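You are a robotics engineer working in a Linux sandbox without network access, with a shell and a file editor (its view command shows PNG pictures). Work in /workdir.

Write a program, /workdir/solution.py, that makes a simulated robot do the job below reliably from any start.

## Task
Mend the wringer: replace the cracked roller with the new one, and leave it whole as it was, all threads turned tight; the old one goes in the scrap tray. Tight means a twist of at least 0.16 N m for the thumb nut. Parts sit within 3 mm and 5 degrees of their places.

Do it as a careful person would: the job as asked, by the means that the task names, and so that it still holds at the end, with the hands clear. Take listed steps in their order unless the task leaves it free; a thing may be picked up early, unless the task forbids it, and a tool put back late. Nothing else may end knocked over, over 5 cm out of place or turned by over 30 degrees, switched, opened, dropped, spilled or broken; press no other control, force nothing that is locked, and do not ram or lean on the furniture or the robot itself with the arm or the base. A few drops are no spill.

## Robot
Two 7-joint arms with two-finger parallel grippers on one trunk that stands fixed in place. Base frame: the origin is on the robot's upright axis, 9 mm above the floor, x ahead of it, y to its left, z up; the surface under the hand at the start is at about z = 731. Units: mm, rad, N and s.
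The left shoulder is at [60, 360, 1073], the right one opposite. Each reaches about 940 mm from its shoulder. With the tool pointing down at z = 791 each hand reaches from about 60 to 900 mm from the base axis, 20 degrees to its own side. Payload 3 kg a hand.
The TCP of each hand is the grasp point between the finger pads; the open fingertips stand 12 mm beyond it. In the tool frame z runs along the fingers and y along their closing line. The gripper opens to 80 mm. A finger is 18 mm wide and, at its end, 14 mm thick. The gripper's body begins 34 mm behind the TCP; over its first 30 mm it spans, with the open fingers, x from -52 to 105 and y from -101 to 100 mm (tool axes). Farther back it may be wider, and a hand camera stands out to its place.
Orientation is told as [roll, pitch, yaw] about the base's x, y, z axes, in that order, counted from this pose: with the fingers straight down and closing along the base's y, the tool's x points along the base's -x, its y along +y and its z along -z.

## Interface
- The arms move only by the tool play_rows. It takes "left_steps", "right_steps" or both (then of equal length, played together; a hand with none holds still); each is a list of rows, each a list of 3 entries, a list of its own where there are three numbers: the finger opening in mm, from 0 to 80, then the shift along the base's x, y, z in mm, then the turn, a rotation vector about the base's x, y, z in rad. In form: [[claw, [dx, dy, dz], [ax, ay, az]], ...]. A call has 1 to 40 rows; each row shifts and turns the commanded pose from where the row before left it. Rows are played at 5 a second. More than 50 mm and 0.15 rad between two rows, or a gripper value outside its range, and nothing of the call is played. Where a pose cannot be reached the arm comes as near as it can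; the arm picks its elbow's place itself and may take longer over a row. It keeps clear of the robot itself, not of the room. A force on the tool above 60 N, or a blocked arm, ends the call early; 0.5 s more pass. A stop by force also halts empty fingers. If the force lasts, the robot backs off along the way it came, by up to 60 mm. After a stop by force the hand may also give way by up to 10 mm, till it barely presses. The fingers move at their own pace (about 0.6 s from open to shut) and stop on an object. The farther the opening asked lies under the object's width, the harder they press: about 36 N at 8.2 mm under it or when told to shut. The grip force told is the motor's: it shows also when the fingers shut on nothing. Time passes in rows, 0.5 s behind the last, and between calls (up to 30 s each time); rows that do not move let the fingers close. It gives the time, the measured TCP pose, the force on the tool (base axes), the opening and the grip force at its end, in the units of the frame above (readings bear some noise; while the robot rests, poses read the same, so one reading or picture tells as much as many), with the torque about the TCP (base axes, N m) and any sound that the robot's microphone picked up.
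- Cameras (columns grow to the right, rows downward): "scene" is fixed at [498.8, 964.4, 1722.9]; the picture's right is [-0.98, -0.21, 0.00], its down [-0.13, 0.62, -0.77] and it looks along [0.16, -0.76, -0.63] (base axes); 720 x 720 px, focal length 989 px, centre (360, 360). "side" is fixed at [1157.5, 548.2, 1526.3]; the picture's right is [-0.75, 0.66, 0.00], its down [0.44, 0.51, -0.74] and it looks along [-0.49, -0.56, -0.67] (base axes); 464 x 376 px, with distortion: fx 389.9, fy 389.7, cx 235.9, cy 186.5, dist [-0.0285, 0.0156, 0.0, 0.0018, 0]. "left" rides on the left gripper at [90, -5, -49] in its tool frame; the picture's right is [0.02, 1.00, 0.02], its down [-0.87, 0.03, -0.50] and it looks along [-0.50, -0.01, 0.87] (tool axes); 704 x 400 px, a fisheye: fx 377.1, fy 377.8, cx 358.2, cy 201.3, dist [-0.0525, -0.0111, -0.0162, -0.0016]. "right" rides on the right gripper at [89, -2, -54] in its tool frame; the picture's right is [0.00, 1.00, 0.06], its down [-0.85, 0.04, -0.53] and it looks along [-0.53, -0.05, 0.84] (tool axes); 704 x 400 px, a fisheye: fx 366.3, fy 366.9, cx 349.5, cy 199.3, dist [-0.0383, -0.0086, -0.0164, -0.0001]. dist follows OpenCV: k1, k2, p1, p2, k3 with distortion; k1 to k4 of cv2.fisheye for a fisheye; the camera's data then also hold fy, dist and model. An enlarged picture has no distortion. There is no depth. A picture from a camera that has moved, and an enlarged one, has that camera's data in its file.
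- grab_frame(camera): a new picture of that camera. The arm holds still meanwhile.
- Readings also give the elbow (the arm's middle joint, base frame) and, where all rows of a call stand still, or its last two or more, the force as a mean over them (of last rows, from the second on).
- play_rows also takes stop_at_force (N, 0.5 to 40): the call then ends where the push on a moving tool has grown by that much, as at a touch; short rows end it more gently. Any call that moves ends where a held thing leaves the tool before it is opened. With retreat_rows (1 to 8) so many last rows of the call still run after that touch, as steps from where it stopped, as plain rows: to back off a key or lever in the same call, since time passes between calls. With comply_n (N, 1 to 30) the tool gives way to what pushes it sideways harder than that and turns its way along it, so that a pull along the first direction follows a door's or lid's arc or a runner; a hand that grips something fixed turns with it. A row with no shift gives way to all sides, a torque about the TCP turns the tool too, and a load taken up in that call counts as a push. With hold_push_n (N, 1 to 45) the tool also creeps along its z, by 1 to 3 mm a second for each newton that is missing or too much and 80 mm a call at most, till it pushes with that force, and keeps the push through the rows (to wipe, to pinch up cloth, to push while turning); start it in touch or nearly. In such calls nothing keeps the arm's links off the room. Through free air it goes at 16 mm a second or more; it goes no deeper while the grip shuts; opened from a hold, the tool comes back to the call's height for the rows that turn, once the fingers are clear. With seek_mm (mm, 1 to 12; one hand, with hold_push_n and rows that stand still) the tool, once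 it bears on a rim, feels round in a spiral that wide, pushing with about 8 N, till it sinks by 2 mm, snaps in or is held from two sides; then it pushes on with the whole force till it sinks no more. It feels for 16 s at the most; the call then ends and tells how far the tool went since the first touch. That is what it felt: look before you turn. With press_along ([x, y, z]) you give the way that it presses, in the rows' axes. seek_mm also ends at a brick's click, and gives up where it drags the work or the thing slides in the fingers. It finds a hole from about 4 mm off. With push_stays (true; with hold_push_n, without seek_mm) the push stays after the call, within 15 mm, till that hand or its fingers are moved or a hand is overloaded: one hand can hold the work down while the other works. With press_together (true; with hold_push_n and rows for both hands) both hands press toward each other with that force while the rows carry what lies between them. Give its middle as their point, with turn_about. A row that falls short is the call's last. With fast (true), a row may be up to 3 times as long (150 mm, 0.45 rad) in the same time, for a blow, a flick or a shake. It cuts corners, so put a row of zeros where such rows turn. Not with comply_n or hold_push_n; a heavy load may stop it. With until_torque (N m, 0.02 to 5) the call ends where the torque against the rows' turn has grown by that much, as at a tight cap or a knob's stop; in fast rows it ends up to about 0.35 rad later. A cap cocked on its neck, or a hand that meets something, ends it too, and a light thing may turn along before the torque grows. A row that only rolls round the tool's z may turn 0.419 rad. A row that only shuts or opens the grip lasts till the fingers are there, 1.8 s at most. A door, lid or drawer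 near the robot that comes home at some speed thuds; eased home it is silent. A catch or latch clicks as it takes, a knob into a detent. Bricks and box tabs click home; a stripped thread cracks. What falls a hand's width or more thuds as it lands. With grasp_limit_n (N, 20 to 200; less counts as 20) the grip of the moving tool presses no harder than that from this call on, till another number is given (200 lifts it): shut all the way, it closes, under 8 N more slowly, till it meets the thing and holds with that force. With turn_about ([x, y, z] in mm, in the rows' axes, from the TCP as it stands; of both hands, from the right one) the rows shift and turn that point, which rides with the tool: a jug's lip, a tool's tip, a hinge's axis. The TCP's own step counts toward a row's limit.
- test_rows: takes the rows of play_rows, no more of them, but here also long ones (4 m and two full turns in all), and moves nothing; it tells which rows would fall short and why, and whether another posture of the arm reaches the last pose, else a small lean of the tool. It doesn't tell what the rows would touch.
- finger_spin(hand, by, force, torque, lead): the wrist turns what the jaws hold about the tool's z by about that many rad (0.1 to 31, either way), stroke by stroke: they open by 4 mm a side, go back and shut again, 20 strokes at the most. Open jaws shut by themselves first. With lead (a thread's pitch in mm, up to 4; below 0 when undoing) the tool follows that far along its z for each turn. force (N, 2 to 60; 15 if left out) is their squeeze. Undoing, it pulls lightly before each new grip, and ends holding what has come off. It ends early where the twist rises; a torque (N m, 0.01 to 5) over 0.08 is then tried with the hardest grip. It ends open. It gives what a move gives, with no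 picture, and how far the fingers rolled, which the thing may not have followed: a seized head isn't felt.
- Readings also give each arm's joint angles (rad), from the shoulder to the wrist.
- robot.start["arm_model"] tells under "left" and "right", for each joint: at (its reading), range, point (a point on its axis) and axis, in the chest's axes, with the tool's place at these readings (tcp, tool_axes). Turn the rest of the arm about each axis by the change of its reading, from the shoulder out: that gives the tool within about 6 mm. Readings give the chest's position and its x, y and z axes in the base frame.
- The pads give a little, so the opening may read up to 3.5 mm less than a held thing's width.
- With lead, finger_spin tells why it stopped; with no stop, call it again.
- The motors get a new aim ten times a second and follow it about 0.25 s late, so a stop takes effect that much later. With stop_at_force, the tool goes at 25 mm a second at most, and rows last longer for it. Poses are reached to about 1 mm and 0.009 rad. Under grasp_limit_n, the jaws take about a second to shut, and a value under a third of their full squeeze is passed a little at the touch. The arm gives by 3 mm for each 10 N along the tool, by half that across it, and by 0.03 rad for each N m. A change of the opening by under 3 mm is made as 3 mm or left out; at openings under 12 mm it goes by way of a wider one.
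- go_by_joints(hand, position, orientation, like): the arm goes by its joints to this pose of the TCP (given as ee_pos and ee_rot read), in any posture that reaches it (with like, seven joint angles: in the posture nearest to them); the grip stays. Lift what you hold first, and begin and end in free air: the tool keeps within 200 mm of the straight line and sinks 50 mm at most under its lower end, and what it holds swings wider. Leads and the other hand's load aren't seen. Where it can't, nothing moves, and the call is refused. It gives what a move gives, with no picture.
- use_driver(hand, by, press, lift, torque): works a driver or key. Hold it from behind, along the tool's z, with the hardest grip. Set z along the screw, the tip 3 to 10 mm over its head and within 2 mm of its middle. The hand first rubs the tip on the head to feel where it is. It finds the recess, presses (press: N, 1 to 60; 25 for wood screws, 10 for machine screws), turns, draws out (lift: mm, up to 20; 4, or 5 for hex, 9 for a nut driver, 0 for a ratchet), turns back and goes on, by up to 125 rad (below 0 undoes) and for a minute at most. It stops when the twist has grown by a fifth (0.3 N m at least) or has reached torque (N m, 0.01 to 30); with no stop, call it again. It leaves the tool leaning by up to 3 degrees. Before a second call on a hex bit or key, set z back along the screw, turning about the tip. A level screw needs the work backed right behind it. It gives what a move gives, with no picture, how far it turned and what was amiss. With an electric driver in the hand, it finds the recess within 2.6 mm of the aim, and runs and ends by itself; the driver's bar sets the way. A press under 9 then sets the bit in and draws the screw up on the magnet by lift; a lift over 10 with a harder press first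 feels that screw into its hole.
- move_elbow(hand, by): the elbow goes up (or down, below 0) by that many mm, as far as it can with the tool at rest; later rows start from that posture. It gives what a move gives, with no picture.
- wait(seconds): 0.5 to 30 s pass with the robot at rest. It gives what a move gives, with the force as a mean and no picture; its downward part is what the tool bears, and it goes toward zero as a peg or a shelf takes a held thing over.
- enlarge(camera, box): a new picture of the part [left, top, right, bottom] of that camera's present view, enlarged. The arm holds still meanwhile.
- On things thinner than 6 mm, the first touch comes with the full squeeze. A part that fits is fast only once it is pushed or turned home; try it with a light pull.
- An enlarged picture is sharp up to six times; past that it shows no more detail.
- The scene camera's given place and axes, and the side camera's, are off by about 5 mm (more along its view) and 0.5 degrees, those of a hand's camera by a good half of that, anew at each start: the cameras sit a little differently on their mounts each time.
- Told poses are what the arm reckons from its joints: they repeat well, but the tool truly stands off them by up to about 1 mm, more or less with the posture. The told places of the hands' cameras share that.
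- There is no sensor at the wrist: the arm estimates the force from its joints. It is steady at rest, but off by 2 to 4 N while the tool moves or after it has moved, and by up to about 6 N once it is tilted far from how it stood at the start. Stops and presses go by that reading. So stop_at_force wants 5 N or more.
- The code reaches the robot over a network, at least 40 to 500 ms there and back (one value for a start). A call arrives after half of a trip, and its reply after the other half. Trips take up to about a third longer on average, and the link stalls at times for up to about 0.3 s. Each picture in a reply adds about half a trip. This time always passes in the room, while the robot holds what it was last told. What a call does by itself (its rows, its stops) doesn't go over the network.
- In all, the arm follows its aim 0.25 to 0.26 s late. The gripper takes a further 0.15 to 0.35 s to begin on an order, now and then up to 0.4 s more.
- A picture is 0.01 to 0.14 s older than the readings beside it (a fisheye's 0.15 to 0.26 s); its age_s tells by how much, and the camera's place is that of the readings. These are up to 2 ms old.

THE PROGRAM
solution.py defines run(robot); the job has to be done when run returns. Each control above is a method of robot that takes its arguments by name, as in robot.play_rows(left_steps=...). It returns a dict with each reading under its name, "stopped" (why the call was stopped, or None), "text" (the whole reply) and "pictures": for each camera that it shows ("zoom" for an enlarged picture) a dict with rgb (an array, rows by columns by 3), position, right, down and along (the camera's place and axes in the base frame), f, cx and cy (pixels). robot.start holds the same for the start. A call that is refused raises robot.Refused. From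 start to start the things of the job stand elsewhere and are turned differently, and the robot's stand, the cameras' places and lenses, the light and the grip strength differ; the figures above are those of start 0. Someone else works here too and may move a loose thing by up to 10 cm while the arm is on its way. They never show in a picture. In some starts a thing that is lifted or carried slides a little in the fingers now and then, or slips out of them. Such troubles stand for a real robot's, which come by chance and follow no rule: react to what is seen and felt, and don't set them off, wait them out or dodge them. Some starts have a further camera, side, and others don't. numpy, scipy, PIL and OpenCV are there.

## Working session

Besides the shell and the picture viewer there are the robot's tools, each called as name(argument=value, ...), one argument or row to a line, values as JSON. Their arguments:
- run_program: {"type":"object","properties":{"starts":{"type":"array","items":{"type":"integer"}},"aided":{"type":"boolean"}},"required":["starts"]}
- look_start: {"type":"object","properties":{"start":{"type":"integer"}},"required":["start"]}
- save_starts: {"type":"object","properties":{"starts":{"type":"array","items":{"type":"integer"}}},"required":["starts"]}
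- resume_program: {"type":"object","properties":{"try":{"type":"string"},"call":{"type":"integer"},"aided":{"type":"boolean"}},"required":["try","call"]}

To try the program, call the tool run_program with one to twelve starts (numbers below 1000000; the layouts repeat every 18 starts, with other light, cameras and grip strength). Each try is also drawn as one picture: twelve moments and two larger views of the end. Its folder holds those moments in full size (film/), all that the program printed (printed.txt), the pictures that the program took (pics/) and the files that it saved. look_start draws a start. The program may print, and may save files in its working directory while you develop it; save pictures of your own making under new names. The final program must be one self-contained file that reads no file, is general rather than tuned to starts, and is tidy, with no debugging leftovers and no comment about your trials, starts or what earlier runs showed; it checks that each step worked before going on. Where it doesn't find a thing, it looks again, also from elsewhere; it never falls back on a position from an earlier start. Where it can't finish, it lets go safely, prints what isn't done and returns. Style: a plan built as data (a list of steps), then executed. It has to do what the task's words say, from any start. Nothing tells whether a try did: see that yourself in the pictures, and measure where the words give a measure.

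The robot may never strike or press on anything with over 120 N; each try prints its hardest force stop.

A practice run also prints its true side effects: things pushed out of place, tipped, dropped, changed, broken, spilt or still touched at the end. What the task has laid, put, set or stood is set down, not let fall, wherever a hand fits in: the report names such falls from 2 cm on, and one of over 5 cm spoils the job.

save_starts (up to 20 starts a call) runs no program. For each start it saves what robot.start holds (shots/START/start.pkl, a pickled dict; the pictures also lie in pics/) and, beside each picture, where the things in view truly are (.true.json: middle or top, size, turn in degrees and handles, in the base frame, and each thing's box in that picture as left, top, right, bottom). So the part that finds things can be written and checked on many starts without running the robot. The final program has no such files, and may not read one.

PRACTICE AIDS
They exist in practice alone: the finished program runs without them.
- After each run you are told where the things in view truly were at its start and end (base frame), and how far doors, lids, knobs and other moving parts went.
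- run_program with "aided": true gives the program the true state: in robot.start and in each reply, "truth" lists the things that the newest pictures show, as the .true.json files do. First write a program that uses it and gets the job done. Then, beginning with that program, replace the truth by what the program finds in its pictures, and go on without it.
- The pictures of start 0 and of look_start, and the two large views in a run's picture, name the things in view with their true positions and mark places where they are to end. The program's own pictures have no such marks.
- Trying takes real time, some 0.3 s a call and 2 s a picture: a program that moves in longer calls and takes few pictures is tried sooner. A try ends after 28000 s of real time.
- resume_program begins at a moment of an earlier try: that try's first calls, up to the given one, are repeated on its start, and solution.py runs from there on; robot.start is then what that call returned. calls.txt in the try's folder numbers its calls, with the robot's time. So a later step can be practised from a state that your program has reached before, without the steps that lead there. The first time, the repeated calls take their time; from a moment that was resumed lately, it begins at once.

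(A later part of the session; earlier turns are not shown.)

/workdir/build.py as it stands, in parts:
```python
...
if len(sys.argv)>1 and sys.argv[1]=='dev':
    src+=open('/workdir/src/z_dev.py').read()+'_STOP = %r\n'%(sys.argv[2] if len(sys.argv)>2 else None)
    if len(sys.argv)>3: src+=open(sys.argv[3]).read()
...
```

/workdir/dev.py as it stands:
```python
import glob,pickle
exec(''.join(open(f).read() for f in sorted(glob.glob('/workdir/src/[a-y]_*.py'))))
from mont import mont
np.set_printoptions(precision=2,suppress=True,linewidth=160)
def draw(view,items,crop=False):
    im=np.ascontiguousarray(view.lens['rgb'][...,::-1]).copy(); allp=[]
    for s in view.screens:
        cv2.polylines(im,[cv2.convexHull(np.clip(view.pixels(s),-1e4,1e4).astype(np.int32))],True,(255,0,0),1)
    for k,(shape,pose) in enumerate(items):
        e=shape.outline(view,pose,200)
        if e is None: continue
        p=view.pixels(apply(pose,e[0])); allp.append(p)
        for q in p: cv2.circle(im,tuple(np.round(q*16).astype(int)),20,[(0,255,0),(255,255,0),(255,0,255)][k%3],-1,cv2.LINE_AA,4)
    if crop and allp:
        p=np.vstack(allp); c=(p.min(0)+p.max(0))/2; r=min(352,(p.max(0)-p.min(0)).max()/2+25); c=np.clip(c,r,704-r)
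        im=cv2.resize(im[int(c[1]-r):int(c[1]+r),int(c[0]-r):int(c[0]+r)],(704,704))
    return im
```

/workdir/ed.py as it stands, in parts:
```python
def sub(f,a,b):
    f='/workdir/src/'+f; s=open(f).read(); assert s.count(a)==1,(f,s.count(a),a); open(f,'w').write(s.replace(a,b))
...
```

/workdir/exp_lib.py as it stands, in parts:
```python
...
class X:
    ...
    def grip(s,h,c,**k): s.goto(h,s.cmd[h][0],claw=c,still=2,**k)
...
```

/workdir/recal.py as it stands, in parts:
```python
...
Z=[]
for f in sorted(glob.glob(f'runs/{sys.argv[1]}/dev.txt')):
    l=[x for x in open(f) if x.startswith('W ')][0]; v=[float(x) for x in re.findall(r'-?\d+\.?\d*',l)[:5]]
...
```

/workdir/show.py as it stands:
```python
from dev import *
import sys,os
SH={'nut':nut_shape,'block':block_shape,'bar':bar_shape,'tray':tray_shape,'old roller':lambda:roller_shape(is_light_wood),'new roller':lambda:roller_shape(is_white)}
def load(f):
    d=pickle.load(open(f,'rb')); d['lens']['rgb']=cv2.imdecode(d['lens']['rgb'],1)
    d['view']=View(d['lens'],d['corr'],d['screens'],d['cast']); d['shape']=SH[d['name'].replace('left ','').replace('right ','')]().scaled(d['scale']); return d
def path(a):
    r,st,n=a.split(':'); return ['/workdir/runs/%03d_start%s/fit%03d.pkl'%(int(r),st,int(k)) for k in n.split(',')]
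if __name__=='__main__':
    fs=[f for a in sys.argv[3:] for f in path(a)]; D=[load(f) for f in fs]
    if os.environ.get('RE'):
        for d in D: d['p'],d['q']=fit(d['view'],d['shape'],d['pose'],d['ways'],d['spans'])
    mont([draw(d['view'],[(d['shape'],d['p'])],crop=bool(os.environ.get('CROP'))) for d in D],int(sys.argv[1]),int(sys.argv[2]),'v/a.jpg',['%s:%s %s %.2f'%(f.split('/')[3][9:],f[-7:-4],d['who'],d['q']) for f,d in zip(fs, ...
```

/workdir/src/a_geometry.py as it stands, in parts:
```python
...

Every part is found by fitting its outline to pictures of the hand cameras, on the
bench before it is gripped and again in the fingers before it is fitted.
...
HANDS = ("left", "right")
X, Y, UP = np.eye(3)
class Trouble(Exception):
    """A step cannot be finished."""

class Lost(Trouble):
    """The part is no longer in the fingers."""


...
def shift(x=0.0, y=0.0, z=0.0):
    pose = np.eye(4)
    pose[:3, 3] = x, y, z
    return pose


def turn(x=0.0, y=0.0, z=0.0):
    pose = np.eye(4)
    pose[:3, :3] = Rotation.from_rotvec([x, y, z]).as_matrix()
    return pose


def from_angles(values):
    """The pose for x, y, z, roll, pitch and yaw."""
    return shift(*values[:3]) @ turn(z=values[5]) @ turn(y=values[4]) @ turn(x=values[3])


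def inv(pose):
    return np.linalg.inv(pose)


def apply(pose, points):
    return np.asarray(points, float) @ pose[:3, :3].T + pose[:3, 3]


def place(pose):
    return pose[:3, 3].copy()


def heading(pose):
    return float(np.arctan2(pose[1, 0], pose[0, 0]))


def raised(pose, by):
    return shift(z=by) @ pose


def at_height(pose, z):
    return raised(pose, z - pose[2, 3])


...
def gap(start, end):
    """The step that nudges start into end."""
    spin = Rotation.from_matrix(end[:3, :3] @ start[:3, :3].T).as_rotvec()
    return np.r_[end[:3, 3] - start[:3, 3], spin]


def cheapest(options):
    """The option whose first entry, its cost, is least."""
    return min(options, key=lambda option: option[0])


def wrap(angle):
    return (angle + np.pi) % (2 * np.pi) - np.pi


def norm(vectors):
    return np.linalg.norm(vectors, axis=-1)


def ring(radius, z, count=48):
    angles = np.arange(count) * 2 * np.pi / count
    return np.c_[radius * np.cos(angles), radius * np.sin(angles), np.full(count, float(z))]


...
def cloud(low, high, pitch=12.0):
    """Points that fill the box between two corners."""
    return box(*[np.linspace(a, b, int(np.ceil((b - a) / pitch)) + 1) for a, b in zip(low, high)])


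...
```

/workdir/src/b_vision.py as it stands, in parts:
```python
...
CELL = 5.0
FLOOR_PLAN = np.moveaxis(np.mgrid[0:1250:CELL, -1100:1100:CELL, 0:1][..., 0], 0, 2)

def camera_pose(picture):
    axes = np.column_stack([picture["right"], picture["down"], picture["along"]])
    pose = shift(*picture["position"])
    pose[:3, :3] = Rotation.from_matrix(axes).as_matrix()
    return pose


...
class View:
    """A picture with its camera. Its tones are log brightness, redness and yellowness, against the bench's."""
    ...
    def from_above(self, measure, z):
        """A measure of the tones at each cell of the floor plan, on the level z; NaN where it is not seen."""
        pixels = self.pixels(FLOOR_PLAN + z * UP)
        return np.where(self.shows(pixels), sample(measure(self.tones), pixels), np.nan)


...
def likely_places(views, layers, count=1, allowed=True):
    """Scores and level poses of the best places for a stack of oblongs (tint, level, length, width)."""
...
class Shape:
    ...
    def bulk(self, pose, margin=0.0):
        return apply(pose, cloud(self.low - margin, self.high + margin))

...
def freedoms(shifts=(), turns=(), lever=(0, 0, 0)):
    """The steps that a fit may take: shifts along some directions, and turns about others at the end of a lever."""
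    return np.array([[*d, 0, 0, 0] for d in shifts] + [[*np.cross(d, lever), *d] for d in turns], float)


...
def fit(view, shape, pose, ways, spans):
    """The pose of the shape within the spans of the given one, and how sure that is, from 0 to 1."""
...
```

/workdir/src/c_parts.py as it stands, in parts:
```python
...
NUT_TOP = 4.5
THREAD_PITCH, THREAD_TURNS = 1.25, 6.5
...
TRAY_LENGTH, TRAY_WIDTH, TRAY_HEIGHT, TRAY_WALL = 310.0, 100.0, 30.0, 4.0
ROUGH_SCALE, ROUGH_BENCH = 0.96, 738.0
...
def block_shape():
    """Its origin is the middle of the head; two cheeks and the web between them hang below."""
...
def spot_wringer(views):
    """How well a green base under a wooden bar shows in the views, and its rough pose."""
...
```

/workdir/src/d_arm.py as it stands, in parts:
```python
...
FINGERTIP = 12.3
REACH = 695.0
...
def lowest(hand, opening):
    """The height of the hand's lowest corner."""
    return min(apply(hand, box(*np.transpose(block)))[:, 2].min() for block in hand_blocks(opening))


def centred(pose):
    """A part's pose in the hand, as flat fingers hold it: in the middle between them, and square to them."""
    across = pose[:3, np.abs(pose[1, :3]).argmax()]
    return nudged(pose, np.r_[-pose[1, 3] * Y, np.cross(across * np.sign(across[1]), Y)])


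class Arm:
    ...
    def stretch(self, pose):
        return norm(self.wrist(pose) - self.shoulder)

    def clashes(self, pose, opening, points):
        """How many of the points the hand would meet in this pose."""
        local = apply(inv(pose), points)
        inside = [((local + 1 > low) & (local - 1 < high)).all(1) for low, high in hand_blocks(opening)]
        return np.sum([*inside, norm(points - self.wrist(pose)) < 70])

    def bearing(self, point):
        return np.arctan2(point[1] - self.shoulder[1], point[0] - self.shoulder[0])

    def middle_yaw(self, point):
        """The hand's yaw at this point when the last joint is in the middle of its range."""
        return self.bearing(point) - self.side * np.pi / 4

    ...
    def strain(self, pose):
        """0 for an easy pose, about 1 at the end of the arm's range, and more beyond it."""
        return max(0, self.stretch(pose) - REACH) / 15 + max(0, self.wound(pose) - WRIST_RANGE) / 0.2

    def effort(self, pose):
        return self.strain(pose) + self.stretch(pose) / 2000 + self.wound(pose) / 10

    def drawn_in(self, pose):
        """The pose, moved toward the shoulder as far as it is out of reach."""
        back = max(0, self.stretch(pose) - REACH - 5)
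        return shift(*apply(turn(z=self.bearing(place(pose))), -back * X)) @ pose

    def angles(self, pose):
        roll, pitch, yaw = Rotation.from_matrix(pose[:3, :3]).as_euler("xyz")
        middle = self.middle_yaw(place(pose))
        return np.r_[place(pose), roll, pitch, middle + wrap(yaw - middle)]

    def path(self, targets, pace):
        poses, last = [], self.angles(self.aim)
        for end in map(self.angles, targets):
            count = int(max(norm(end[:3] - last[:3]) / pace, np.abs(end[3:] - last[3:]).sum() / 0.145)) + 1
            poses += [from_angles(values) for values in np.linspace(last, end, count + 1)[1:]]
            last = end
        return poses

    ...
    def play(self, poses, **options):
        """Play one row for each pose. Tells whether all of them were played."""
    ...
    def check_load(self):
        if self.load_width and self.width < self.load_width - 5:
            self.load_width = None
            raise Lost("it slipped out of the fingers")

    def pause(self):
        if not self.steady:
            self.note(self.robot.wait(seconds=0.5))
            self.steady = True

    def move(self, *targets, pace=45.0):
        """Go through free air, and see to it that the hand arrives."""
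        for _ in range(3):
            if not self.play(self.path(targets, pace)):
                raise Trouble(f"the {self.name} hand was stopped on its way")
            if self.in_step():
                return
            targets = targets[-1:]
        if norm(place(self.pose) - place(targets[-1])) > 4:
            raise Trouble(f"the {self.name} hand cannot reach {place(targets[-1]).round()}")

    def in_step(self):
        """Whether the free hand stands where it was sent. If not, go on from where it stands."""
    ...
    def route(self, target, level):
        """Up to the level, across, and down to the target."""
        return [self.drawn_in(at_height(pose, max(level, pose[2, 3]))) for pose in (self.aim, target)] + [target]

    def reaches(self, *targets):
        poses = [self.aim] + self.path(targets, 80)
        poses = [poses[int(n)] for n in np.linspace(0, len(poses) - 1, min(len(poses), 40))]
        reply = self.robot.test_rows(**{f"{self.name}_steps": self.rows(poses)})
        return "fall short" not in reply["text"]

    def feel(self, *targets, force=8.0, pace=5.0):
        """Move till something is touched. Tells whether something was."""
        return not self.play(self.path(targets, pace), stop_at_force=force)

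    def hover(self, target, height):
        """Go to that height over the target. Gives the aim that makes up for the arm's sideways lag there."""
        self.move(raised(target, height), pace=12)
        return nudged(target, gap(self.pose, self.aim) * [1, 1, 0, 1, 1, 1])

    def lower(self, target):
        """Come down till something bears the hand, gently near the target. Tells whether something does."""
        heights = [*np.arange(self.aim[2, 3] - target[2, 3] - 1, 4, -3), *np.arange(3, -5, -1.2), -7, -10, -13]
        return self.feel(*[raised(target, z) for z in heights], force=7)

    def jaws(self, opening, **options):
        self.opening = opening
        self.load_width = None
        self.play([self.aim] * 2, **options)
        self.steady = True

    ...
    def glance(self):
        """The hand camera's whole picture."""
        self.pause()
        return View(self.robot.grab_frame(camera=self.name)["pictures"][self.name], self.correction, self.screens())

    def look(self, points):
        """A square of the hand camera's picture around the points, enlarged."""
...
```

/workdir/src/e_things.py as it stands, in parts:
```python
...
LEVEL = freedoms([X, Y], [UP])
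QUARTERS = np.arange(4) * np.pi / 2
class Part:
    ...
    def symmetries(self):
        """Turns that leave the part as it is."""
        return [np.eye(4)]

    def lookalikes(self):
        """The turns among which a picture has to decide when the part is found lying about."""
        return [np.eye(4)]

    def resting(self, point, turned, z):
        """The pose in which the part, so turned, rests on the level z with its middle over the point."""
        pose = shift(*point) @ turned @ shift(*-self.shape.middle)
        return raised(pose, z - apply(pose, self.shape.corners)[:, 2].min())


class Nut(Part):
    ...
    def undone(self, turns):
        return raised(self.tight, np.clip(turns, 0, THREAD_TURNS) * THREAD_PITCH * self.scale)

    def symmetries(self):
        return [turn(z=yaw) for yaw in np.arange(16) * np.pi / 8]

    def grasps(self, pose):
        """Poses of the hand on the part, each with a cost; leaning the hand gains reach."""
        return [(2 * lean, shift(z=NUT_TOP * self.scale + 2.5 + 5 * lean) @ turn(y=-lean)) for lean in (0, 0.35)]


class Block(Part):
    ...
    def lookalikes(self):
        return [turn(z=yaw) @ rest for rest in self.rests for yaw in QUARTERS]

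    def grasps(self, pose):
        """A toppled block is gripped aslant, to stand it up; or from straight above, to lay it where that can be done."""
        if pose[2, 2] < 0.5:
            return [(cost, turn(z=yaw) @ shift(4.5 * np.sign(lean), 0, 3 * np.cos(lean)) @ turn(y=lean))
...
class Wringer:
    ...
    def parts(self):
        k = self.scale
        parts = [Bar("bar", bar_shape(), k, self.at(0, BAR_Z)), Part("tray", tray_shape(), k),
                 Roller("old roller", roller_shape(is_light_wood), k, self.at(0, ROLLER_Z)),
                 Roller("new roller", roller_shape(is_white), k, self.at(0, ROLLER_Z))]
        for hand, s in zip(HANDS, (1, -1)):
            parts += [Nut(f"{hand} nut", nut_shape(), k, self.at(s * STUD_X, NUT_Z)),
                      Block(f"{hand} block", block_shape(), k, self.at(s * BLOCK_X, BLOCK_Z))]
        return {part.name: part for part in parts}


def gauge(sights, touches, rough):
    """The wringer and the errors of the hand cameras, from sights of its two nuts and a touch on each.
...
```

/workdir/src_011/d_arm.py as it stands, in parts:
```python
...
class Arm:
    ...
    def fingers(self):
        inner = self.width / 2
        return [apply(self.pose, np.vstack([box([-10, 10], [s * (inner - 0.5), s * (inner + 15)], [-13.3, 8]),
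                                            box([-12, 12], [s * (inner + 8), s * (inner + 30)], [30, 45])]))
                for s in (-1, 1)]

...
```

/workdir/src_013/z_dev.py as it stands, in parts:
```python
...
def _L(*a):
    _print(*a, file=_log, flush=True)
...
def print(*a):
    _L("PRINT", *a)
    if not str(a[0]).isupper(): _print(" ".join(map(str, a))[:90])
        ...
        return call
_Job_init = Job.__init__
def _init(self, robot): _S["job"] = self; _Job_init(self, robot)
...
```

View /workdir/v/a.jpg

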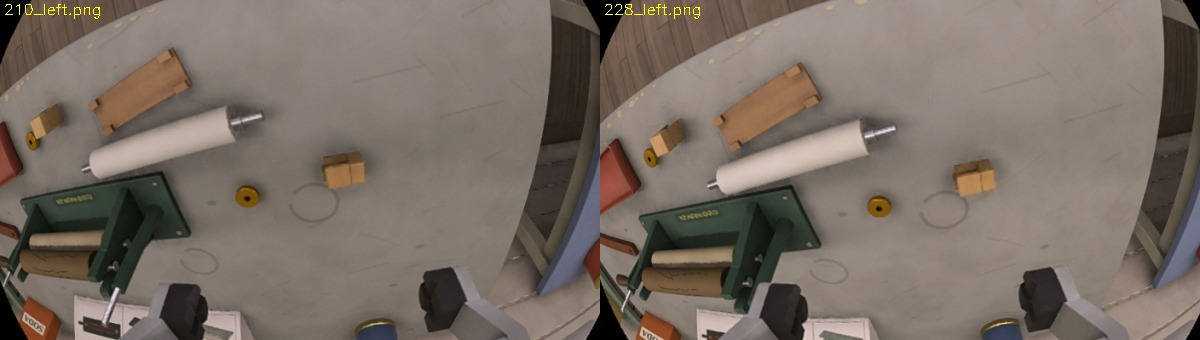

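```bash
cd /workdir; cat > src/f_job.py <<'E'
# ---------------------------------------------------------------- the job

SURE = 0.25         # the least sureness of a fit that is believed
DETOUR = 3.0        # the cost of setting a part down to grip it anew
SWAY = 2.2          # the radius of the circles in which a part feels for its guides
TIGHT = 0.22        # N m: the twist that a nut has to stand, with a margin
ATTEMPTS = 6


class Job:
    def __init__(self, robot):
        self.robot = robot
        self.arms = [Arm(robot, name) for name in HANDS]
        self.arm = self.arms[0]
        self.wringer = self.vacant = None
        self.parts = {}
        self.troubled = False
        self.load = self.source = None      # the part in the hand, and where on the bench it lay
        self.seen = self.held = self.held_at_first = None       # its pose in the hand

    # ------------------------------------------------------------ getting about

    def safe_level(self):
        hang = self.load.foot + abs(self.held[2, 3]) if self.load else 0
        return self.wringer.top + 22 + max(hang, 20)

    def use(self, arm):
        """Make this the working arm; the other one gets out of its way."""
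        for other in self.arms:
            if other is not arm:
                self.send_home(other)
        self.arm = arm
        return arm

    def send_home(self, arm):
        if norm(place(arm.aim) - place(arm.home)) > 20:
            arm.move(*arm.route(arm.home, self.safe_level() + 40))

    def go(self, target):
        self.arm.move(*self.arm.route(target, self.safe_level()))

    def can_go(self, target):
        """Whether the arm gets there; only for a steeply leaning hand is that in doubt."""
        return target[2, 2] > 0.92 or self.arm.reaches(*self.arm.route(target, self.safe_level()))

    def overlook(self, point, distance):
        """Bring a hand's camera to look at the point from high up; a loaded hand looks past its load."""
        if self.load:
            arm, facing = self.arm, turn(z=heading(self.arm.pose))
            point = point + 190 * facing[:3, 1] * np.sign((arm.shoulder - point) @ facing[:3, 1])
        else:
            arm = self.use(min(self.arms, key=lambda a: norm(point - a.shoulder) - 100 * (a is self.arm)))
            arm.opening, facing = 80, turn(z=arm.bearing(point))
        self.go(arm.drawn_in(shift(*(point - apply(facing @ arm.mount, distance * UP))) @ facing))
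        return arm

    def loose_parts(self, but):
        return [part for part in self.parts.values() if part is not but and part.pose is not None and not part.seated]

    def obstacles(self, but):
        fitted = [part.shape.bulk(part.seat) for part in self.parts.values() if part is not but and part.seated]
        return np.vstack([self.wringer.bulk, *fitted, *[part.shape.bulk(part.pose, 2) for part in self.loose_parts(but)]])

    def awkwardness(self, arm, hand, part, obstacles):
        """The cost of having the hand on the part in this pose: under 1 where it reaches and has room."""
        opening = part.width + 16
        return (arm.effort(raised(hand, 30)) + abs(hand[2, 1]) + arm.clashes(hand, opening, obstacles) / 2
                + max(0, self.wringer.bench + 1.5 - lowest(hand, opening)))

    def easiest(self, arm, part, pose, grasp, obstacles):
        """Among the poses that are the same to the part: the least awkwardness for this grasp, and that pose."""
        return cheapest((self.awkwardness(arm, pose @ turned @ grasp, part, obstacles), pose @ turned)
                        for turned in part.symmetries())

    # ------------------------------------------------------------ finding things

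    def find_wringer(self, _, attempt):
        if attempt:
            for arm in self.arms:
                arm.move(arm.home @ shift(z=120) @ turn(z=0.3 * (attempt - 2) * arm.side) @ turn(y=-0.2))
            views = [arm.glance() for arm in self.arms]
            views.append(View(self.robot.grab_frame(camera="scene")["pictures"]["scene"]))
        else:
            views = [View(picture) for picture in self.robot.start["pictures"].values()]
        score, pose = spot_wringer(views)
        if score < 0.3:
            raise Trouble("the wringer is not to be seen")
        self.adopt(Wringer(pose, ROUGH_SCALE))
        cast = self.arm.look(apply(pose, cloud([-350, 0, 0], [350, 200, 0], 50))).cast
        sights, touches = [], []
        for number, hand in enumerate(HANDS):
            nut = self.parts[f"{hand} nut"]
            nut.arm.cast = cast
            sights += [(number, self.arms.index(nut.arm), *sight) for sight in self.sight_nut(nut)]
            touches.append((number, self.touch_nut(nut)))
        wringer, errors = gauge(sights, touches, self.wringer)
        for arm, error in zip(self.arms, errors):
            arm.correction, arm.cast = error, cast
        self.adopt(wringer)

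    def adopt(self, wringer):
        self.wringer, self.parts = wringer, wringer.parts()
        for part in self.parts.values():
            if part.seated:
                self.assign(part)
        spare = self.parts["new roller"]
        spare.pose, spare.seated, spare.handled = None, False, True

    def assign(self, part, *elsewhere):
        """Choose the arm and the grasp for the part's seat, and for other poses if given."""
        _, part.arm, part.grasp = cheapest(
            (cost + sum(self.easiest(arm, part, pose, grasp, self.wringer.bulk)[0] for pose in (part.seat, *elsewhere)),
             arm, grasp) for arm in self.arms for cost, grasp in part.grasps(part.seat))

    def sight_nut(self, nut):
        """Look at the nut from afar, then from four near places: the camera's told pose and the nut in its axes."""
        arm = self.use(nut.arm)
        arm.opening = 70
        low, high = self.sweep(nut)
        middle = (low + high) / 2
        sights = []
        for yaw, stand, span in ((middle, [45, 0, 95], 32), (middle, [5, 0, 55], 14), (low, [0, 0, 24], 12),
                                 (high, [0, 0, 22], 12), (middle, [0, 0, 20], 12)):
            facing = turn(z=yaw) @ shift(*-place(nut.grasp)) @ nut.grasp
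            self.go(arm.drawn_in(shift(*place(nut.pose)) @ facing @ shift(*stand)))
            view = arm.look(nut.shape.bulk(nut.pose, 0.7 * span))
            pose, sure = fit(view, nut.shape, nut.pose, freedoms([X, Y, UP]), [span, span, min(span, 20)])
            if sure < (SURE if sights else SURE / 2):
                raise Trouble(f"the {nut.name} is not to be seen")
            nut.pose = pose
            sights.append((view.told, place(inv(view.pose) @ pose)))
        nut.pose = shift(*np.mean([apply(*sight) for sight in sights[1:]], 0))
        return sights[1:]

    def touch_nut(self, nut):
        """The height of the nut's top, felt with the fingertips astride the stud."""
        arm = nut.arm
        facing = turn(z=np.mean(self.sweep(nut))) @ shift(*-place(nut.grasp)) @ nut.grasp
        tip = np.array([-9 * np.sign(nut.grasp[2, 0]), 0, -FINGERTIP])
        touching = shift(*place(nut.pose)) @ shift(z=NUT_TOP) @ facing @ shift(*-tip)
        arm.jaws(15)
        arm.move(raised(touching, 14))
        if not arm.feel(raised(touching, -14), force=6, pace=1.5):
            raise Trouble(f"the {nut.name} is not to be felt")
        top = apply(arm.pose, tip)[2]
        arm.move(raised(touching, 30))
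        return top

    def survey_bench(self, _, attempt):
        """Map the bare bench, and find the tray and the new roller."""
        maps = []
        for x, name in ((-330, "tray"), (330, "new roller")):
            view = self.overlook(apply(self.wringer.pose, [x, 60, 0]), 420 + 20 * attempt).glance()
            maps.append(np.nan_to_num(view.from_above(is_bench, self.wringer.bench)))
            if not self.spot(self.parts[name], view):
                self.find(self.parts[name])
        self.vacant = np.max(maps, 0) > 0.5

    def find(self, part):
        """Look for the part where it was last, then all over the bench."""
        points = [] if part.pose is None else [place(at_height(part.pose, self.wringer.bench))]
        points += list(apply(self.wringer.pose, [[0, 110, 0], [-330, 40, 0], [-560, 40, 0], [-250, -150, 0],
                                                 [250, -150, 0], [330, 40, 0], [560, 40, 0]]))
        if not any(self.spot(part, self.overlook(point, 370).glance()) for point in points):
            raise Missing(f"the {part.name} is not to be found")

    def spot(self, part, view):
        """Enlarge the places in the view that look like the part, and fit it there. Tells whether it was found."""
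        bench, allowed = self.wringer.bench, self.wringer.surroundings
        for other in self.loose_parts(part):
            if other.seat is not None and part.seat is not None:
                allowed = allowed & (norm((FLOOR_PLAN - place(other.pose))[..., :2]) > 25)
        level, length, width = part.patch()
        fits = [(-SURE, None)]
        for score, pose in likely_places([view], [(part.shape.tint, bench + level, length, width)], 4, allowed):
            if score < 0.2 or cheapest(fits)[0] < -0.45:
                break
            guesses = [part.resting(place(pose), turn(z=heading(pose)) @ turned, bench) for turned in part.lookalikes()]
            close = self.arm.look(part.shape.bulk(guesses[0], 18))
            for guess in guesses:
                pose, sure = self.fit_lying(close, part, guess, 16)
                fits.append((-sure * allowed[cells(place(pose))], pose))
        _, pose = cheapest(fits)
        if pose is not None:
            part.pose, part.seated = pose, False
        return pose is not None

    def fit_lying(self, view, part, pose, span):
        """Fit a part that lies on the bench; a roller may lie higher and aslant, as on its cradle."""
        if part.round:
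            return fit(view, part.shape, pose, LEVEL[:2], [span, span])
        ways = freedoms([X, Y], [UP], place(pose) - apply(pose, part.shape.middle))
        pose, sure = fit(view, part.shape, pose, ways, [span, span, min(0.8, span / part.shape.high[0])])
        if isinstance(part, Roller):
            ways = freedoms([X, Y, UP], [UP, np.cross(UP, pose[:3, 0])])
            pose, sure = fit(view, part.shape, pose, ways, [8, 8, 10, 0.03, 0.08])
            pose = from_angles([*place(pose), 0, -np.arcsin(pose[2, 0]), heading(pose)])
        return pose, sure

    def inspect(self, part, arm, hand):
        """Look at a loose part from just over the hand's pose. Tells whether it lies as was thought."""
        self.use(arm).opening = 70
        lean = np.clip(np.arcsin(hand[2, 0]), -0.1, 0.35)
        self.go(arm.drawn_in(shift(*place(hand)) @ turn(z=heading(hand)) @ shift(min(0, 55 - part.end), 0, 50) @ turn(y=-lean)))
        view = arm.look(part.shape.bulk(part.pose, 12))
        pose, sure = self.fit_lying(view, part, part.pose, 10)
        fits = [(-SURE, None, False), (-sure * 1.15, pose, True)]
        if sure < 0.7 and isinstance(part, Block):
            middle, facing = apply(part.pose, part.shape.middle), turn(z=heading(hand))
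            for turned in part.lookalikes():
                pose, sure = self.fit_lying(view, part, part.resting(middle, facing @ turned, self.wringer.bench), 10)
                fits.append((-sure, pose, False))
        _, pose, as_thought = cheapest(fits)
        if pose is None:
            self.find(part)
        else:
            part.pose = pose
        return as_thought

    # ------------------------------------------------------------ picking up and setting down

    def close_on(self, part, pose, grasp):
        """Come down on the part from above and grip it."""
        arm, target = self.arm, pose @ grasp
        arm.opening = part.width + 16
        arm.move(raised(target, apply(pose, part.shape.corners)[:, 2].max() + 10 - lowest(target, arm.opening)))
        if arm.feel(target, force=9, pace=4):
            if arm.pose[2, 3] > target[2, 3] + 5.5:
                raise Trouble(f"the fingers met something over the {part.name}")
            arm.play([raised(arm.aim, 0.5)])
        arm.jaws(0, grasp_limit_n=200)
        if not -4.5 < arm.width - part.width < 2.5:
            raise Trouble(f"the fingers did not close on the {part.name}")
        self.take(part, pose)

    def take(self, part, pose):
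        """Note how the freshly gripped part sits in the fingers."""
        self.arm.load_width = self.arm.width
        self.load, self.seen, self.source = part, centred(inv(self.arm.pose) @ pose), None
        self.held = self.seen
        part.seated, part.handled = False, True
        self.held_at_first = self.check_grip(fresh=True)

    def check_grip(self, fresh=False):
        """See how the load sits in the fingers: they centre it, but it can slide and swing between them."""
        arm, part = self.arm, self.load
        arm.pause()
        arm.check_load()
        expected = arm.pose @ self.seen
        view = arm.look(part.shape.bulk(expected, 4))
        if isinstance(part, Block):
            view.screens += self.wringer.posts
        x, y, z = (expected if part.end else arm.pose)[:3, :3].T
        if not fresh:
            ways, spans = freedoms([x, y, z], [y], place(expected) - place(arm.pose)), [3 if part.end else 9, 1, 10, 0.25]
        elif part.end:
            ways, spans = freedoms([y, z], [z]), [2, 4, 0.012]
        else:
            ways, spans = freedoms([x, y, z]), [5, 2, 5]
        pose, sure = fit(view, part.shape, expected, ways, spans)
        moved = gap(expected, pose)
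        if sure > SURE and (fresh or norm(moved[:3]) > 1.2 or norm(moved[3:]) > (0.02 if part.end else 0.05)):
            self.seen = inv(arm.pose) @ pose
        self.held = centred(self.seen)
        return self.held

    def lift(self, by):
        if self.arm.feel(raised(self.arm.aim, by), force=20):
            raise Trouble(f"the {self.load.name} is caught")

    def let_go(self):
        arm, part = self.arm, self.load
        part.pose, self.load = arm.pose @ self.held, None
        arm.jaws(part.width + 14)
        arm.move(raised(arm.aim, 45), pace=25)

    def choose_grasp(self, part, goal):
        """The best arm and grasp for a loose part, and whether they bring it to the goal without a new grip."""
        obstacles, options = self.obstacles(part), []
        for arm, (cost, grasp) in itertools.product(self.arms, part.grasps(part.pose)):
            placing = self.easiest(arm, part, goal, grasp, self.wringer.bulk)[0] if part.pose[2, 2] > 0.5 else DETOUR
            cost += (self.easiest(arm, part, part.pose, grasp, obstacles)[0] + min(2 * placing, DETOUR + 1)
                     + 0.2 * (arm is not part.arm) + sum(a is arm and np.allclose(g, grasp) for a, g in part.failures))
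            options.append((cost, arm, grasp, 2 * placing < DETOUR + 1))
        return cheapest(options)[1:]

    def fetch(self, part, goal):
        """Pick a loose part up so that it can go to the goal; if need be, first stand it up or pass it on."""
        for _ in range(8):
            arm, grasp, direct = self.choose_grasp(part, goal)
            _, pose = self.easiest(arm, part, part.pose, grasp, self.obstacles(part))
            turned = inv(part.pose) @ pose
            if not self.inspect(part, arm, pose @ grasp):
                continue
            part.failures.append((arm, grasp))
            if not self.can_go(part.pose @ turned @ grasp):
                continue
            self.close_on(part, part.pose @ turned, grasp)
            part.failures.pop()
            self.source = arm.pose @ self.held
            self.lift(20)
            if direct:
                return
            self.put_down(self.free_place())
        raise Trouble(f"the {part.name} cannot be picked up")

    def free_place(self):
        """The nearest bare place on the bench where the load can rest, and hands have room to leave and fetch it."""
        arm, part, plan, bench = self.arm, self.load, self.wringer.plan, self.wringer.bench
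        known = self.obstacles(part)
        bare = self.vacant & (plan[..., 1] > -70)
        bare[cells(known)] = False
        room = CELL * cv2.distanceTransform(bare.astype(np.uint8), cv2.DIST_L2, 5)
        clutter = FLOOR_PLAN[::2, ::2][(~self.vacant & (np.abs(plan[..., :2]) < [800, 220]).all(-1))[::2, ::2]]
        obstacles = np.vstack([known, clutter + (bench + 10) * UP])
        allowed = (room > 48) & (np.abs(plan[..., 0]) < 560) & (plan[..., 1] < 175)
        for other in self.loose_parts(part):
            if other.name in ("tray", "new roller"):
                allowed &= norm((FLOOR_PLAN - place(other.pose))[..., :2]) > 125
        allowed[::2] = allowed[:, ::2] = False
        points = FLOOR_PLAN[allowed]
        costs = norm((points - place(part.seat))[:, :2]) - 2 * np.minimum(room[allowed], 70)
        rest = max(part.rests, key=lambda r: lowest(part.resting(UP, r, 0) @ inv(self.held), 50) > -2)
        spins = np.arange(-4, 4) * np.pi / (16 if part.end else 4)
        spine = np.linspace(-1, 1, 13)[:, None] * X * part.shape.high[0]
        for index in np.argsort((costs[:, None] + 40 * np.abs(spins)).ravel()):
            point, spin = points[index // len(spins)], spins[index % len(spins)]
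            yaw = spin + (arm.bearing(point) if part.round else heading(arm.pose)) - heading(rest @ inv(self.held))
            pose = part.resting(point, turn(z=yaw) @ rest, bench)
            hand = pose @ inv(self.held)
            if (room[cells(apply(pose, spine))].min() > 34 and arm.strain(hand) == 0
                    and part.arm.stretch(shift(*place(hand))) < REACH - 20
                    and not arm.clashes(hand, 50, obstacles, 6 if part.end else 1)
                    and any(cost < 1 and self.easiest(part.arm, part, pose, grasp, known)[0] < 0.8
                            for cost, grasp in part.grasps(pose)) and self.can_go(hand)):
                return pose
        raise Trouble(f"there is no room on the bench for the {part.name}")

    def set_down(self, pose, start=10):
        """Stand the load in this pose. Gives how much higher than that it came to bear."""
        self.go(raised(pose @ inv(self.held), start + 25))
        if not self.arm.lower(self.arm.hover(pose @ inv(self.check_grip()), start)):
            raise Trouble(f"nothing bears the {self.load.name}")
        return (self.arm.pose @ self.held)[2, 3] - pose[2, 3]

    def put_down(self, pose):
        """Leave the load on the bench, unless that place turns out to be taken."""
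        part = self.load
        if self.set_down(pose) > 7:
            self.vacant[norm((FLOOR_PLAN - place(pose))[..., :2]) < 40] = False
            self.source = None
            raise Trouble(f"something is under the {part.name}")
        self.let_go()
        part.pose = shift(*(place(part.pose) - place(pose))[:2]) @ pose
        part.failures = []

    def put_back(self):
        self.put_down(self.free_place() if self.source is None else self.source)

    # ------------------------------------------------------------ the nuts

    def sweep(self, nut):
        """The yaws between which the hand turns the nut; a leaning hand reaches only part of the way round."""
        if nut.grasp[2, 0] > 0.01:
            return nut.arm.bearing(place(nut.tight)) + np.array([-1.05, 1.05])
        return nut.arm.middle_yaw(place(nut.tight)) + np.array([-2.095, 2.095])

    def on_nut(self, nut, yaw, turns):
        """The hand's pose on the nut when that is so many turns from tight."""
        return nut.undone(turns) @ turn(z=yaw) @ nut.grasp

    def swing(self, nut, start, end):
        """Swing the hand round the nut from one yaw to another; shut fingers take it along."""
        count = int(abs(end - start) / (0.31 if nut.grasp[2, 0] > 0.01 else 0.42)) + 1
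        after = nut.turns + (end - start) / (2 * np.pi) * (nut.arm.opening == 0)
        poses = [self.on_nut(nut, *values) for values in np.linspace([start, nut.turns], [end, after], count + 1)]
        nut.arm.play([nut.arm.aim] + poses[1:], fast=True)
        nut.turns = max(after, 0)

    def stroke(self, nut, start, end):
        """Grip the nut and turn it. Fingers that still hold it open and swing back first."""
        arm = nut.arm
        if abs(wrap(heading(arm.aim) - start)) > 0.3:
            arm.opening = nut.width + 11
            self.swing(nut, arm.angles(arm.aim)[5], start)
            if not arm.in_step():
                arm.move(self.on_nut(nut, start, nut.turns))
        arm.opening = 0
        self.swing(nut, start, end)
        if abs(arm.width - nut.width) > 4:
            nut.seated = False
            raise Trouble(f"the {nut.name} is not between the fingers")

    def reach_nut(self, nut, yaw, squeeze):
        arm = self.use(nut.arm)
        arm.opening = nut.width + 14
        self.go(raised(self.on_nut(nut, yaw, nut.turns), 25))
        arm.jaws(arm.opening, grasp_limit_n=squeeze)
        if arm.feel(self.on_nut(nut, yaw, nut.turns), force=9):
            raise Trouble(f"the fingers met something beside the {nut.name}")

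    def unscrew(self, nut):
        """Turn the nut till it follows a light pull."""
        arm = nut.arm
        low, high = self.sweep(nut)
        self.reach_nut(nut, low, 200)
        while nut.turns < 2 * THREAD_TURNS:
            self.stroke(nut, low, high)
            if nut.turns > THREAD_TURNS - 2.2:
                before, aim = arm.pose, arm.aim
                arm.play([at_height(aim, before[2, 3] + 4)] * 2)
                if arm.pose[2, 3] > before[2, 3] + 2:
                    nut.turns = nut.thread = nut.thread or min(nut.turns, THREAD_TURNS)
                    nut.seat = nut.undone(nut.thread - 0.3)
                    return self.take(nut, arm.pose @ inv(nut.grasp))
                arm.play([aim])
        nut.turns = 0
        raise Trouble(f"the {nut.name} does not come off")

    def run_down(self, nut, attempt):
        """Start the nut on its stud and turn it till it is nearly home."""
        arm = nut.arm
        low, high = self.sweep(nut)
        self.install(nut, attempt)
        nut.turns = nut.thread - 0.3
        self.reach_nut(nut, high, 32)
        while nut.turns > 0.3:
            self.stroke(nut, high, low)
        arm.jaws(nut.width + 14)
        arm.move(raised(arm.aim, 30))

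    def tighten(self, nut, attempt):
        """Turn the nut till the pads ride over its corners, and measure the twist that this takes."""
        arm = nut.arm
        low, high = self.sweep(nut)
        if not nut.seated:
            self.run_down(nut, attempt)
        self.reach_nut(nut, high, 200 if attempt else 32)
        for _ in range(int(3 * 2 * np.pi / (high - low))):
            self.stroke(nut, high, low + 0.55)
            readings = []
            for yaw in np.linspace(low + 0.55, low, 9)[1:]:
                arm.play([self.on_nut(nut, yaw, 0)])
                readings.append((arm.twist, arm.width))
            arm.jaws(nut.width + 11)
            twists, widths = np.transpose(readings)
            if twists.max() - arm.twist > TIGHT and np.ptp(widths) > 0.35:
                return self.check_home(nut)
        raise Trouble(f"the {nut.name} does not get tight")

    def check_home(self, nut):
        """See that the nut sits as low as it did at first, as it does only if all parts under it are home."""
        arm = nut.arm
        arm.opening = 70
        arm.move(raised(arm.aim, 22), pace=8)
        pose, sure = fit(arm.look(nut.shape.bulk(nut.tight, 8)), nut.shape, nut.tight, freedoms([X, Y, UP]), [4, 4, 10])
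        if sure < SURE or pose[2, 3] > nut.tight[2, 3] + 2.5:
            raise Trouble(f"the {nut.name} is not home")

    # ------------------------------------------------------------ the steps

    def take_out(self, part, goal):
        """Get the part into a hand, from its seat or from the bench. If it is not in one place, try the other next."""
        if self.load is part:
            return
        if not part.seated:
            try:
                return self.fetch(part, goal)
            except Missing:
                part.seated = True
                raise
        part.seated = not part.handled
        if isinstance(part, Nut):
            self.unscrew(part)
        else:
            self.grip_in_seat(part)
        self.lift(part.entry + 16)

    def grip_in_seat(self, part):
        """Grip the part in its seat; one that has fallen back may have stuck at the mouth of its guides."""
        arm = self.use(part.arm)
        arm.opening = 70
        _, pose = self.easiest(arm, part, part.seat, part.grasp, self.wringer.bulk)
        self.go(raised(pose @ part.grasp, 50 + part.handled * part.entry))
        if part.handled:
            stuck = raised(pose, 0.75 * part.entry)
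            ways = freedoms([UP], [part.seat[:3, 1]])
            stuck, sure = fit(arm.look(part.shape.bulk(stuck, 8)), part.shape, stuck, ways, [part.entry / 4 + 4, 0.16])
            pose = stuck if sure > 1.5 * SURE else pose
        self.close_on(part, pose, part.grasp)

    def remove(self, part, _):
        self.take_out(part, part.seat)
        self.put_down(self.free_place())

    def scrap(self, part, _):
        tray = self.parts["tray"]
        floor = shift(z=TRAY_WALL * tray.scale + part.foot)
        self.assign(part, tray.pose @ floor)
        self.take_out(part, tray.pose @ floor)
        self.find(tray)
        cost, pose = self.easiest(self.arm, part, tray.pose @ floor, inv(self.held), self.wringer.bulk)
        if cost > DETOUR:
            self.assign(part, tray.pose @ floor)
            self.put_down(self.free_place())
            raise Trouble("the tray is out of reach")
        if self.set_down(pose, TRAY_HEIGHT + 8) > 8:
            raise Trouble("the roller did not come down on the tray's floor")
        self.let_go()
        self.find(tray)
        if (np.abs(place(inv(tray.pose) @ part.pose))[:2] > [45, 35]).any():
            raise Trouble("the roller is not in the tray")

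    def install(self, part, attempt):
        """Fetch the part and lower it into its seat; where it is blocked, try a little to either side."""
        self.take_out(part, part.seat)
        arm = self.arm
        _, seat = self.easiest(arm, part, part.seat, inv(self.held), self.wringer.bulk)
        self.go(raised(seat @ inv(self.held), part.entry + 22))
        aside = SWAY * self.wringer.pose[:3, attempt % 2]
        for offset in (0 * aside, aside, -aside):
            slide = gap(self.held_at_first, self.check_grip())
            if norm(slide[:3]) > 7 or norm(slide[3:]) > 0.12:
                break
            self.slide_in(shift(*offset) @ seat @ inv(self.held), part.entry)
            miss = gap(seat, arm.pose @ self.check_grip())
            if -6 < miss[2] < 2.8 and norm(miss[3:]) < (0.06 if part.end else 0.12):
                self.let_go()
                part.seated = True
                return
            arm.move(at_height(arm.aim, (seat @ inv(self.held))[2, 3] + part.entry + 18), pace=12)
        self.put_back()
        raise Trouble(f"the {part.name} does not go into its seat as it was held")

    def slide_in(self, target, entry):
        """Circle while sinking through the mouth of the guides, then go down till the load bears."""
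        arm = self.arm
        target = arm.hover(target, entry + 7)
        circles = np.tile(ring(SWAY, 0, 8), (3, 1)) + np.linspace(entry + 2, entry - 3.5, 24)[:, None] * UP
        arm.play([raised(target, entry + 4)] + [shift(*point) @ target for point in circles], stop_at_force=16)
        for _ in range(2):
            arm.lower(target)
            if not 1.2 < arm.pose[2, 3] - target[2, 3] < entry / 2:
                break

    def recover(self):
        """After trouble: free the hand. What fell over its seat may be back in it."""
        arm, part = self.arm, self.load
        if not arm.load_width:
            if part:
                pose, self.load = arm.pose @ self.held, None
                part.seated = norm(gap(part.seat, pose)[:2]) < 8
                part.pose = part.resting(place(pose), turn(z=heading(pose)), self.wringer.bench)
            arm.jaws(min(80, arm.width + 14))
        arm.feel(arm.drawn_in(raised(arm.aim, 40)), force=20)
        if self.load and self.source is not None:
            self.put_back()

    def stand_clear(self, _, attempt):
        """Leave whatever is still held on the bench, or else on what is under it, and draw both hands back."""
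        if self.load and attempt < 2:
            self.put_back()
        elif self.load:
            self.arm.lower(at_height(self.arm.aim, self.wringer.bench + FINGERTIP))
            self.let_go()
        if self.wringer:
            self.send_home(self.use(self.arm))


PLAN = [
    (Job.find_wringer, None),
    (Job.survey_bench, None),
    (Job.remove, "left nut"),
    (Job.remove, "right nut"),
    (Job.remove, "bar"),
    (Job.remove, "right block"),
    (Job.remove, "left block"),
    (Job.scrap, "old roller"),
    (Job.install, "new roller"),
    (Job.install, "left block"),
    (Job.install, "right block"),
    (Job.install, "bar"),
    (Job.run_down, "right nut"),
    (Job.run_down, "left nut"),
    (Job.tighten, "left nut"),
    (Job.tighten, "right nut"),
    (Job.stand_clear, None),
]


def title(step):
    action, name = step
    return f"{action.__name__.replace('_', ' ')} {name or ''}".strip()


def carry_out(job, step):
    """Try the step till it has worked. Tells whether it has."""
    action, name = step
    for attempt in range(ATTEMPTS):
        try:
            if job.troubled:
                job.troubled = False
                job.recover()
            action(job, job.parts.get(name), attempt)
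            return True
        except (Trouble, job.robot.Refused) as trouble:
            job.troubled = True
            print(f"{title(step)}: {trouble}")
    return False


def run(robot):
    job = Job(robot)
    for number, step in enumerate(PLAN):
        if not carry_out(job, step):
            carry_out(job, PLAN[-1])
            print("Not done:", ", ".join(map(title, PLAN[number:-1] or PLAN[-1:])))
            return
    print("The wringer is mended.")
E
cat > /tmp/e3.py <<'E'
import sys; sys.path.insert(0,'/workdir')
from ed import *
sub('a_geometry.py','''class Lost(Trouble):
    """The part is no longer in the fingers."""
''','''class Missing(Trouble):
    """A part is nowhere on the bench."""
''')
sub('d_arm.py','raise Lost(','raise Trouble(')
sub('d_arm.py','def clashes(self, pose, opening, points):','def clashes(self, pose, opening, points, margin=1):')
sub('d_arm.py','(local + 1 > low) & (local - 1 < high)','(local + margin > low) & (local - margin < high)')
sub('b_vision.py','''def camera_pose''','''def cells(points):
    """The indices of the floor plan's cells under the points."""
    index = np.round((points - FLOOR_PLAN[0, 0]) / CELL)[..., :2]
    return tuple(np.clip(index, 0, np.array(FLOOR_PLAN.shape[:2]) - 1).astype(int).T)


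def camera_pose''')
sub('e_things.py','''    def resting(self''','''    def patch(self):
        """The level, length and width of the patch of colour that it makes on the bench."""
        length, width, height = np.ptp(self.shape.solids[0], axis=0)
        return height / 2, length, width

    def resting(self''')
sub('e_things.py','''        return [turn(z=yaw) @ rest for rest in self.rests for yaw in QUARTERS]
''','''        return [turn(z=yaw) @ rest for rest in self.rests for yaw in QUARTERS]

    def patch(self):
        return self.scale * np.array([18, 44, 32])
''')
sub('z_dev.py','''_Job_init = Job.__init__''','''def _wrap(name, after):
    f = getattr(Job, name)
    def g(self, *a, **k):
        r = f(self, *a, **k); _L(name.upper(), *after(self, r, *a)); return r
    setattr(Job, name, g)
_wrap("slide_in", lambda s, r, t, e: (s.load.name, gap(t, s.arm.pose).round(3)))
_wrap("choose_grasp", lambda s, r, p, g: (p.name, r[0].name, gap(np.eye(4), r[1]), r[2]))
_wrap("free_place", lambda s, r: (s.load.name, gap(np.eye(4), r)))
_wrap("set_down", lambda s, r, *a: (s.load.name, "%.1f" % r))
_Job_init = Job.__init__''')
E
python /tmp/e3.py; python build.py dev; cat exp3.py | head -40; cat fp.py | head -30; grep -o "'text': '[^']*fall short[^']*'" runs/013_start0/*.txt | head -2 | cut -c1-400
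```

```text
1532 lines

def run(robot):
    arm = Arm(robot, "right"); arm.opening = 44
    P = shift(690, -640, 731.3)
    arm.move(arm.home, raised(P, 200) @ turn(z=1.57))
    out = []
    for pitch in (0, -0.4, -0.55, -0.7, -0.85, 0.8, 0.95, 1.1, 1.25, 1.4):
        R = turn(z=1.57) @ turn(y=pitch)
        try:
            arm.move(raised(P, 110) @ R)
            arm.feel(raised(P, 60) @ R, force=7, pace=3) or arm.feel(raised(P, 0) @ R, force=7, pace=1.5)
            out.append((pitch, round(arm.pose[2, 3] - 731.3, 1), round(-lowest(R, 44), 1)))
            arm.move(raised(P, 110) @ R)
        except Trouble as t:
            out.append((pitch, str(t)))
    print(*out)
    r = robot.test_rows(right_steps=[[44, [0, 0, 10], [0, 0, 0]]]); print({k: v for k, v in r.items() if k != "pictures"})
    r = robot.test_rows(right_steps=[[44, [500, 0, 10], [0, 0, 0]]]); print({k: v for k, v in r.items() if k != "pictures"})
# false-positive scores: start the saved fits well off the part
from show import *
rng=np.random.default_rng(0); R={}
for f in sorted(glob.glob(f'runs/{sys.argv[1]}/fit*.pkl')):
    d=load(f)
    if d['who']=='check_grip': continue
    n=d['name'].split()[-1]; p,q=fit(d['view'],d['shape'],d['pose'],d['ways'],d['spans']); R.setdefault(n,[[],[]])[0].append(q)
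    for k in range(2):
        off=d['pose']@shift(0,(max(d['spans'][:2])+rng.uniform(8,25))*(1-2*k),0)
        p2,q=fit(d['view'],d['shape'],off,d['ways'],d['spans'])
        if norm(place(p2)-place(p))>4: R[n][1].append(q)
for n,(a,b) in R.items(): print(n,'true',np.sort(a)[:6],'false',np.sort(b)[-6:])
runs/013_start0/printed.txt:'text': 'right hand would fall short: row 1 (row 1: the arm is stretched; short by 352.0 mm and 0.0 rad; no clear posture reaches the last pose from here)'
```

```bash
cd /workdir; cat > t11.py <<'E'
from show import *
from multiprocessing import Pool
def one(f):
    d=load(f)
    if d['who']!='fit_lying' or 'block' not in d['name']: return
    part=Block('b',block_shape(),d['scale'])
    w=[l for l in open(os.path.dirname(f)+'/dev.txt') if l.startswith('W ')]
    bench=float(w[0].split(']')[0].split()[-1]) if w else apply(d['pose'],part.shape.corners)[:,2].min()
    c=apply(d['pose'],part.shape.middle); R=[]
    dist=norm(c-place(d['view'].pose))
    for i,t in enumerate(part.lookalikes()):
        p,q=Job.fit_lying(None,d['view'],part,part.resting(c,turn(z=heading(d['pose']))@t,bench),16 if dist>250 else 10); R.append((q,i,p))
    R.sort(key=lambda r:-r[0]); T=min(d['truth'],key=lambda t:norm(np.array(t['centre'])-c)) if d['truth'] else None
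    tr='none' if T is None or norm(np.array(T['centre'])-c)>30 else 'tilt %s yaw %s off %.0f'%(T['tilt'],T['yaw'],norm(np.array(T['centre'])-apply(R[0][2],part.shape.middle)))
    if tr=='none' and R[0][0]<.2: return
    return '%s d%.0f | %s | '%(f[9:-4].replace('/fit',':'),dist,tr)+' '.join('r%d/%.0f %.2f'%(i//4,np.degrees(np.arctan2(p[1,1],p[0,1]) if i//4==1 else heading(p)),q) for q,i,p in R[:4])
with Pool(4) as P:
    for r in P.map(one,sorted(f for a in sys.argv[1:] for f in glob.glob(f'runs/{a}/fit*.pkl'))):
        if r: print(r)
E
nproc; time python t11.py '012_*'
```

```text
2
Still running in the background as job /tmp/bash_jobs.1000/f44e3f55e3c0 (pid 4135).
```

```bash
cd /workdir; cat /tmp/bash_jobs.1000/f44e3f55e3c0/std*; ps aux | grep t11 | head; uptime
```

```text
2
agent     4480  0.0  0.0   4320  2668 ?        S    18:34   0:00 grep t11
 18:34:21 up  3:06,  0 users,  load average: 8.21, 7.76, 5.82
```

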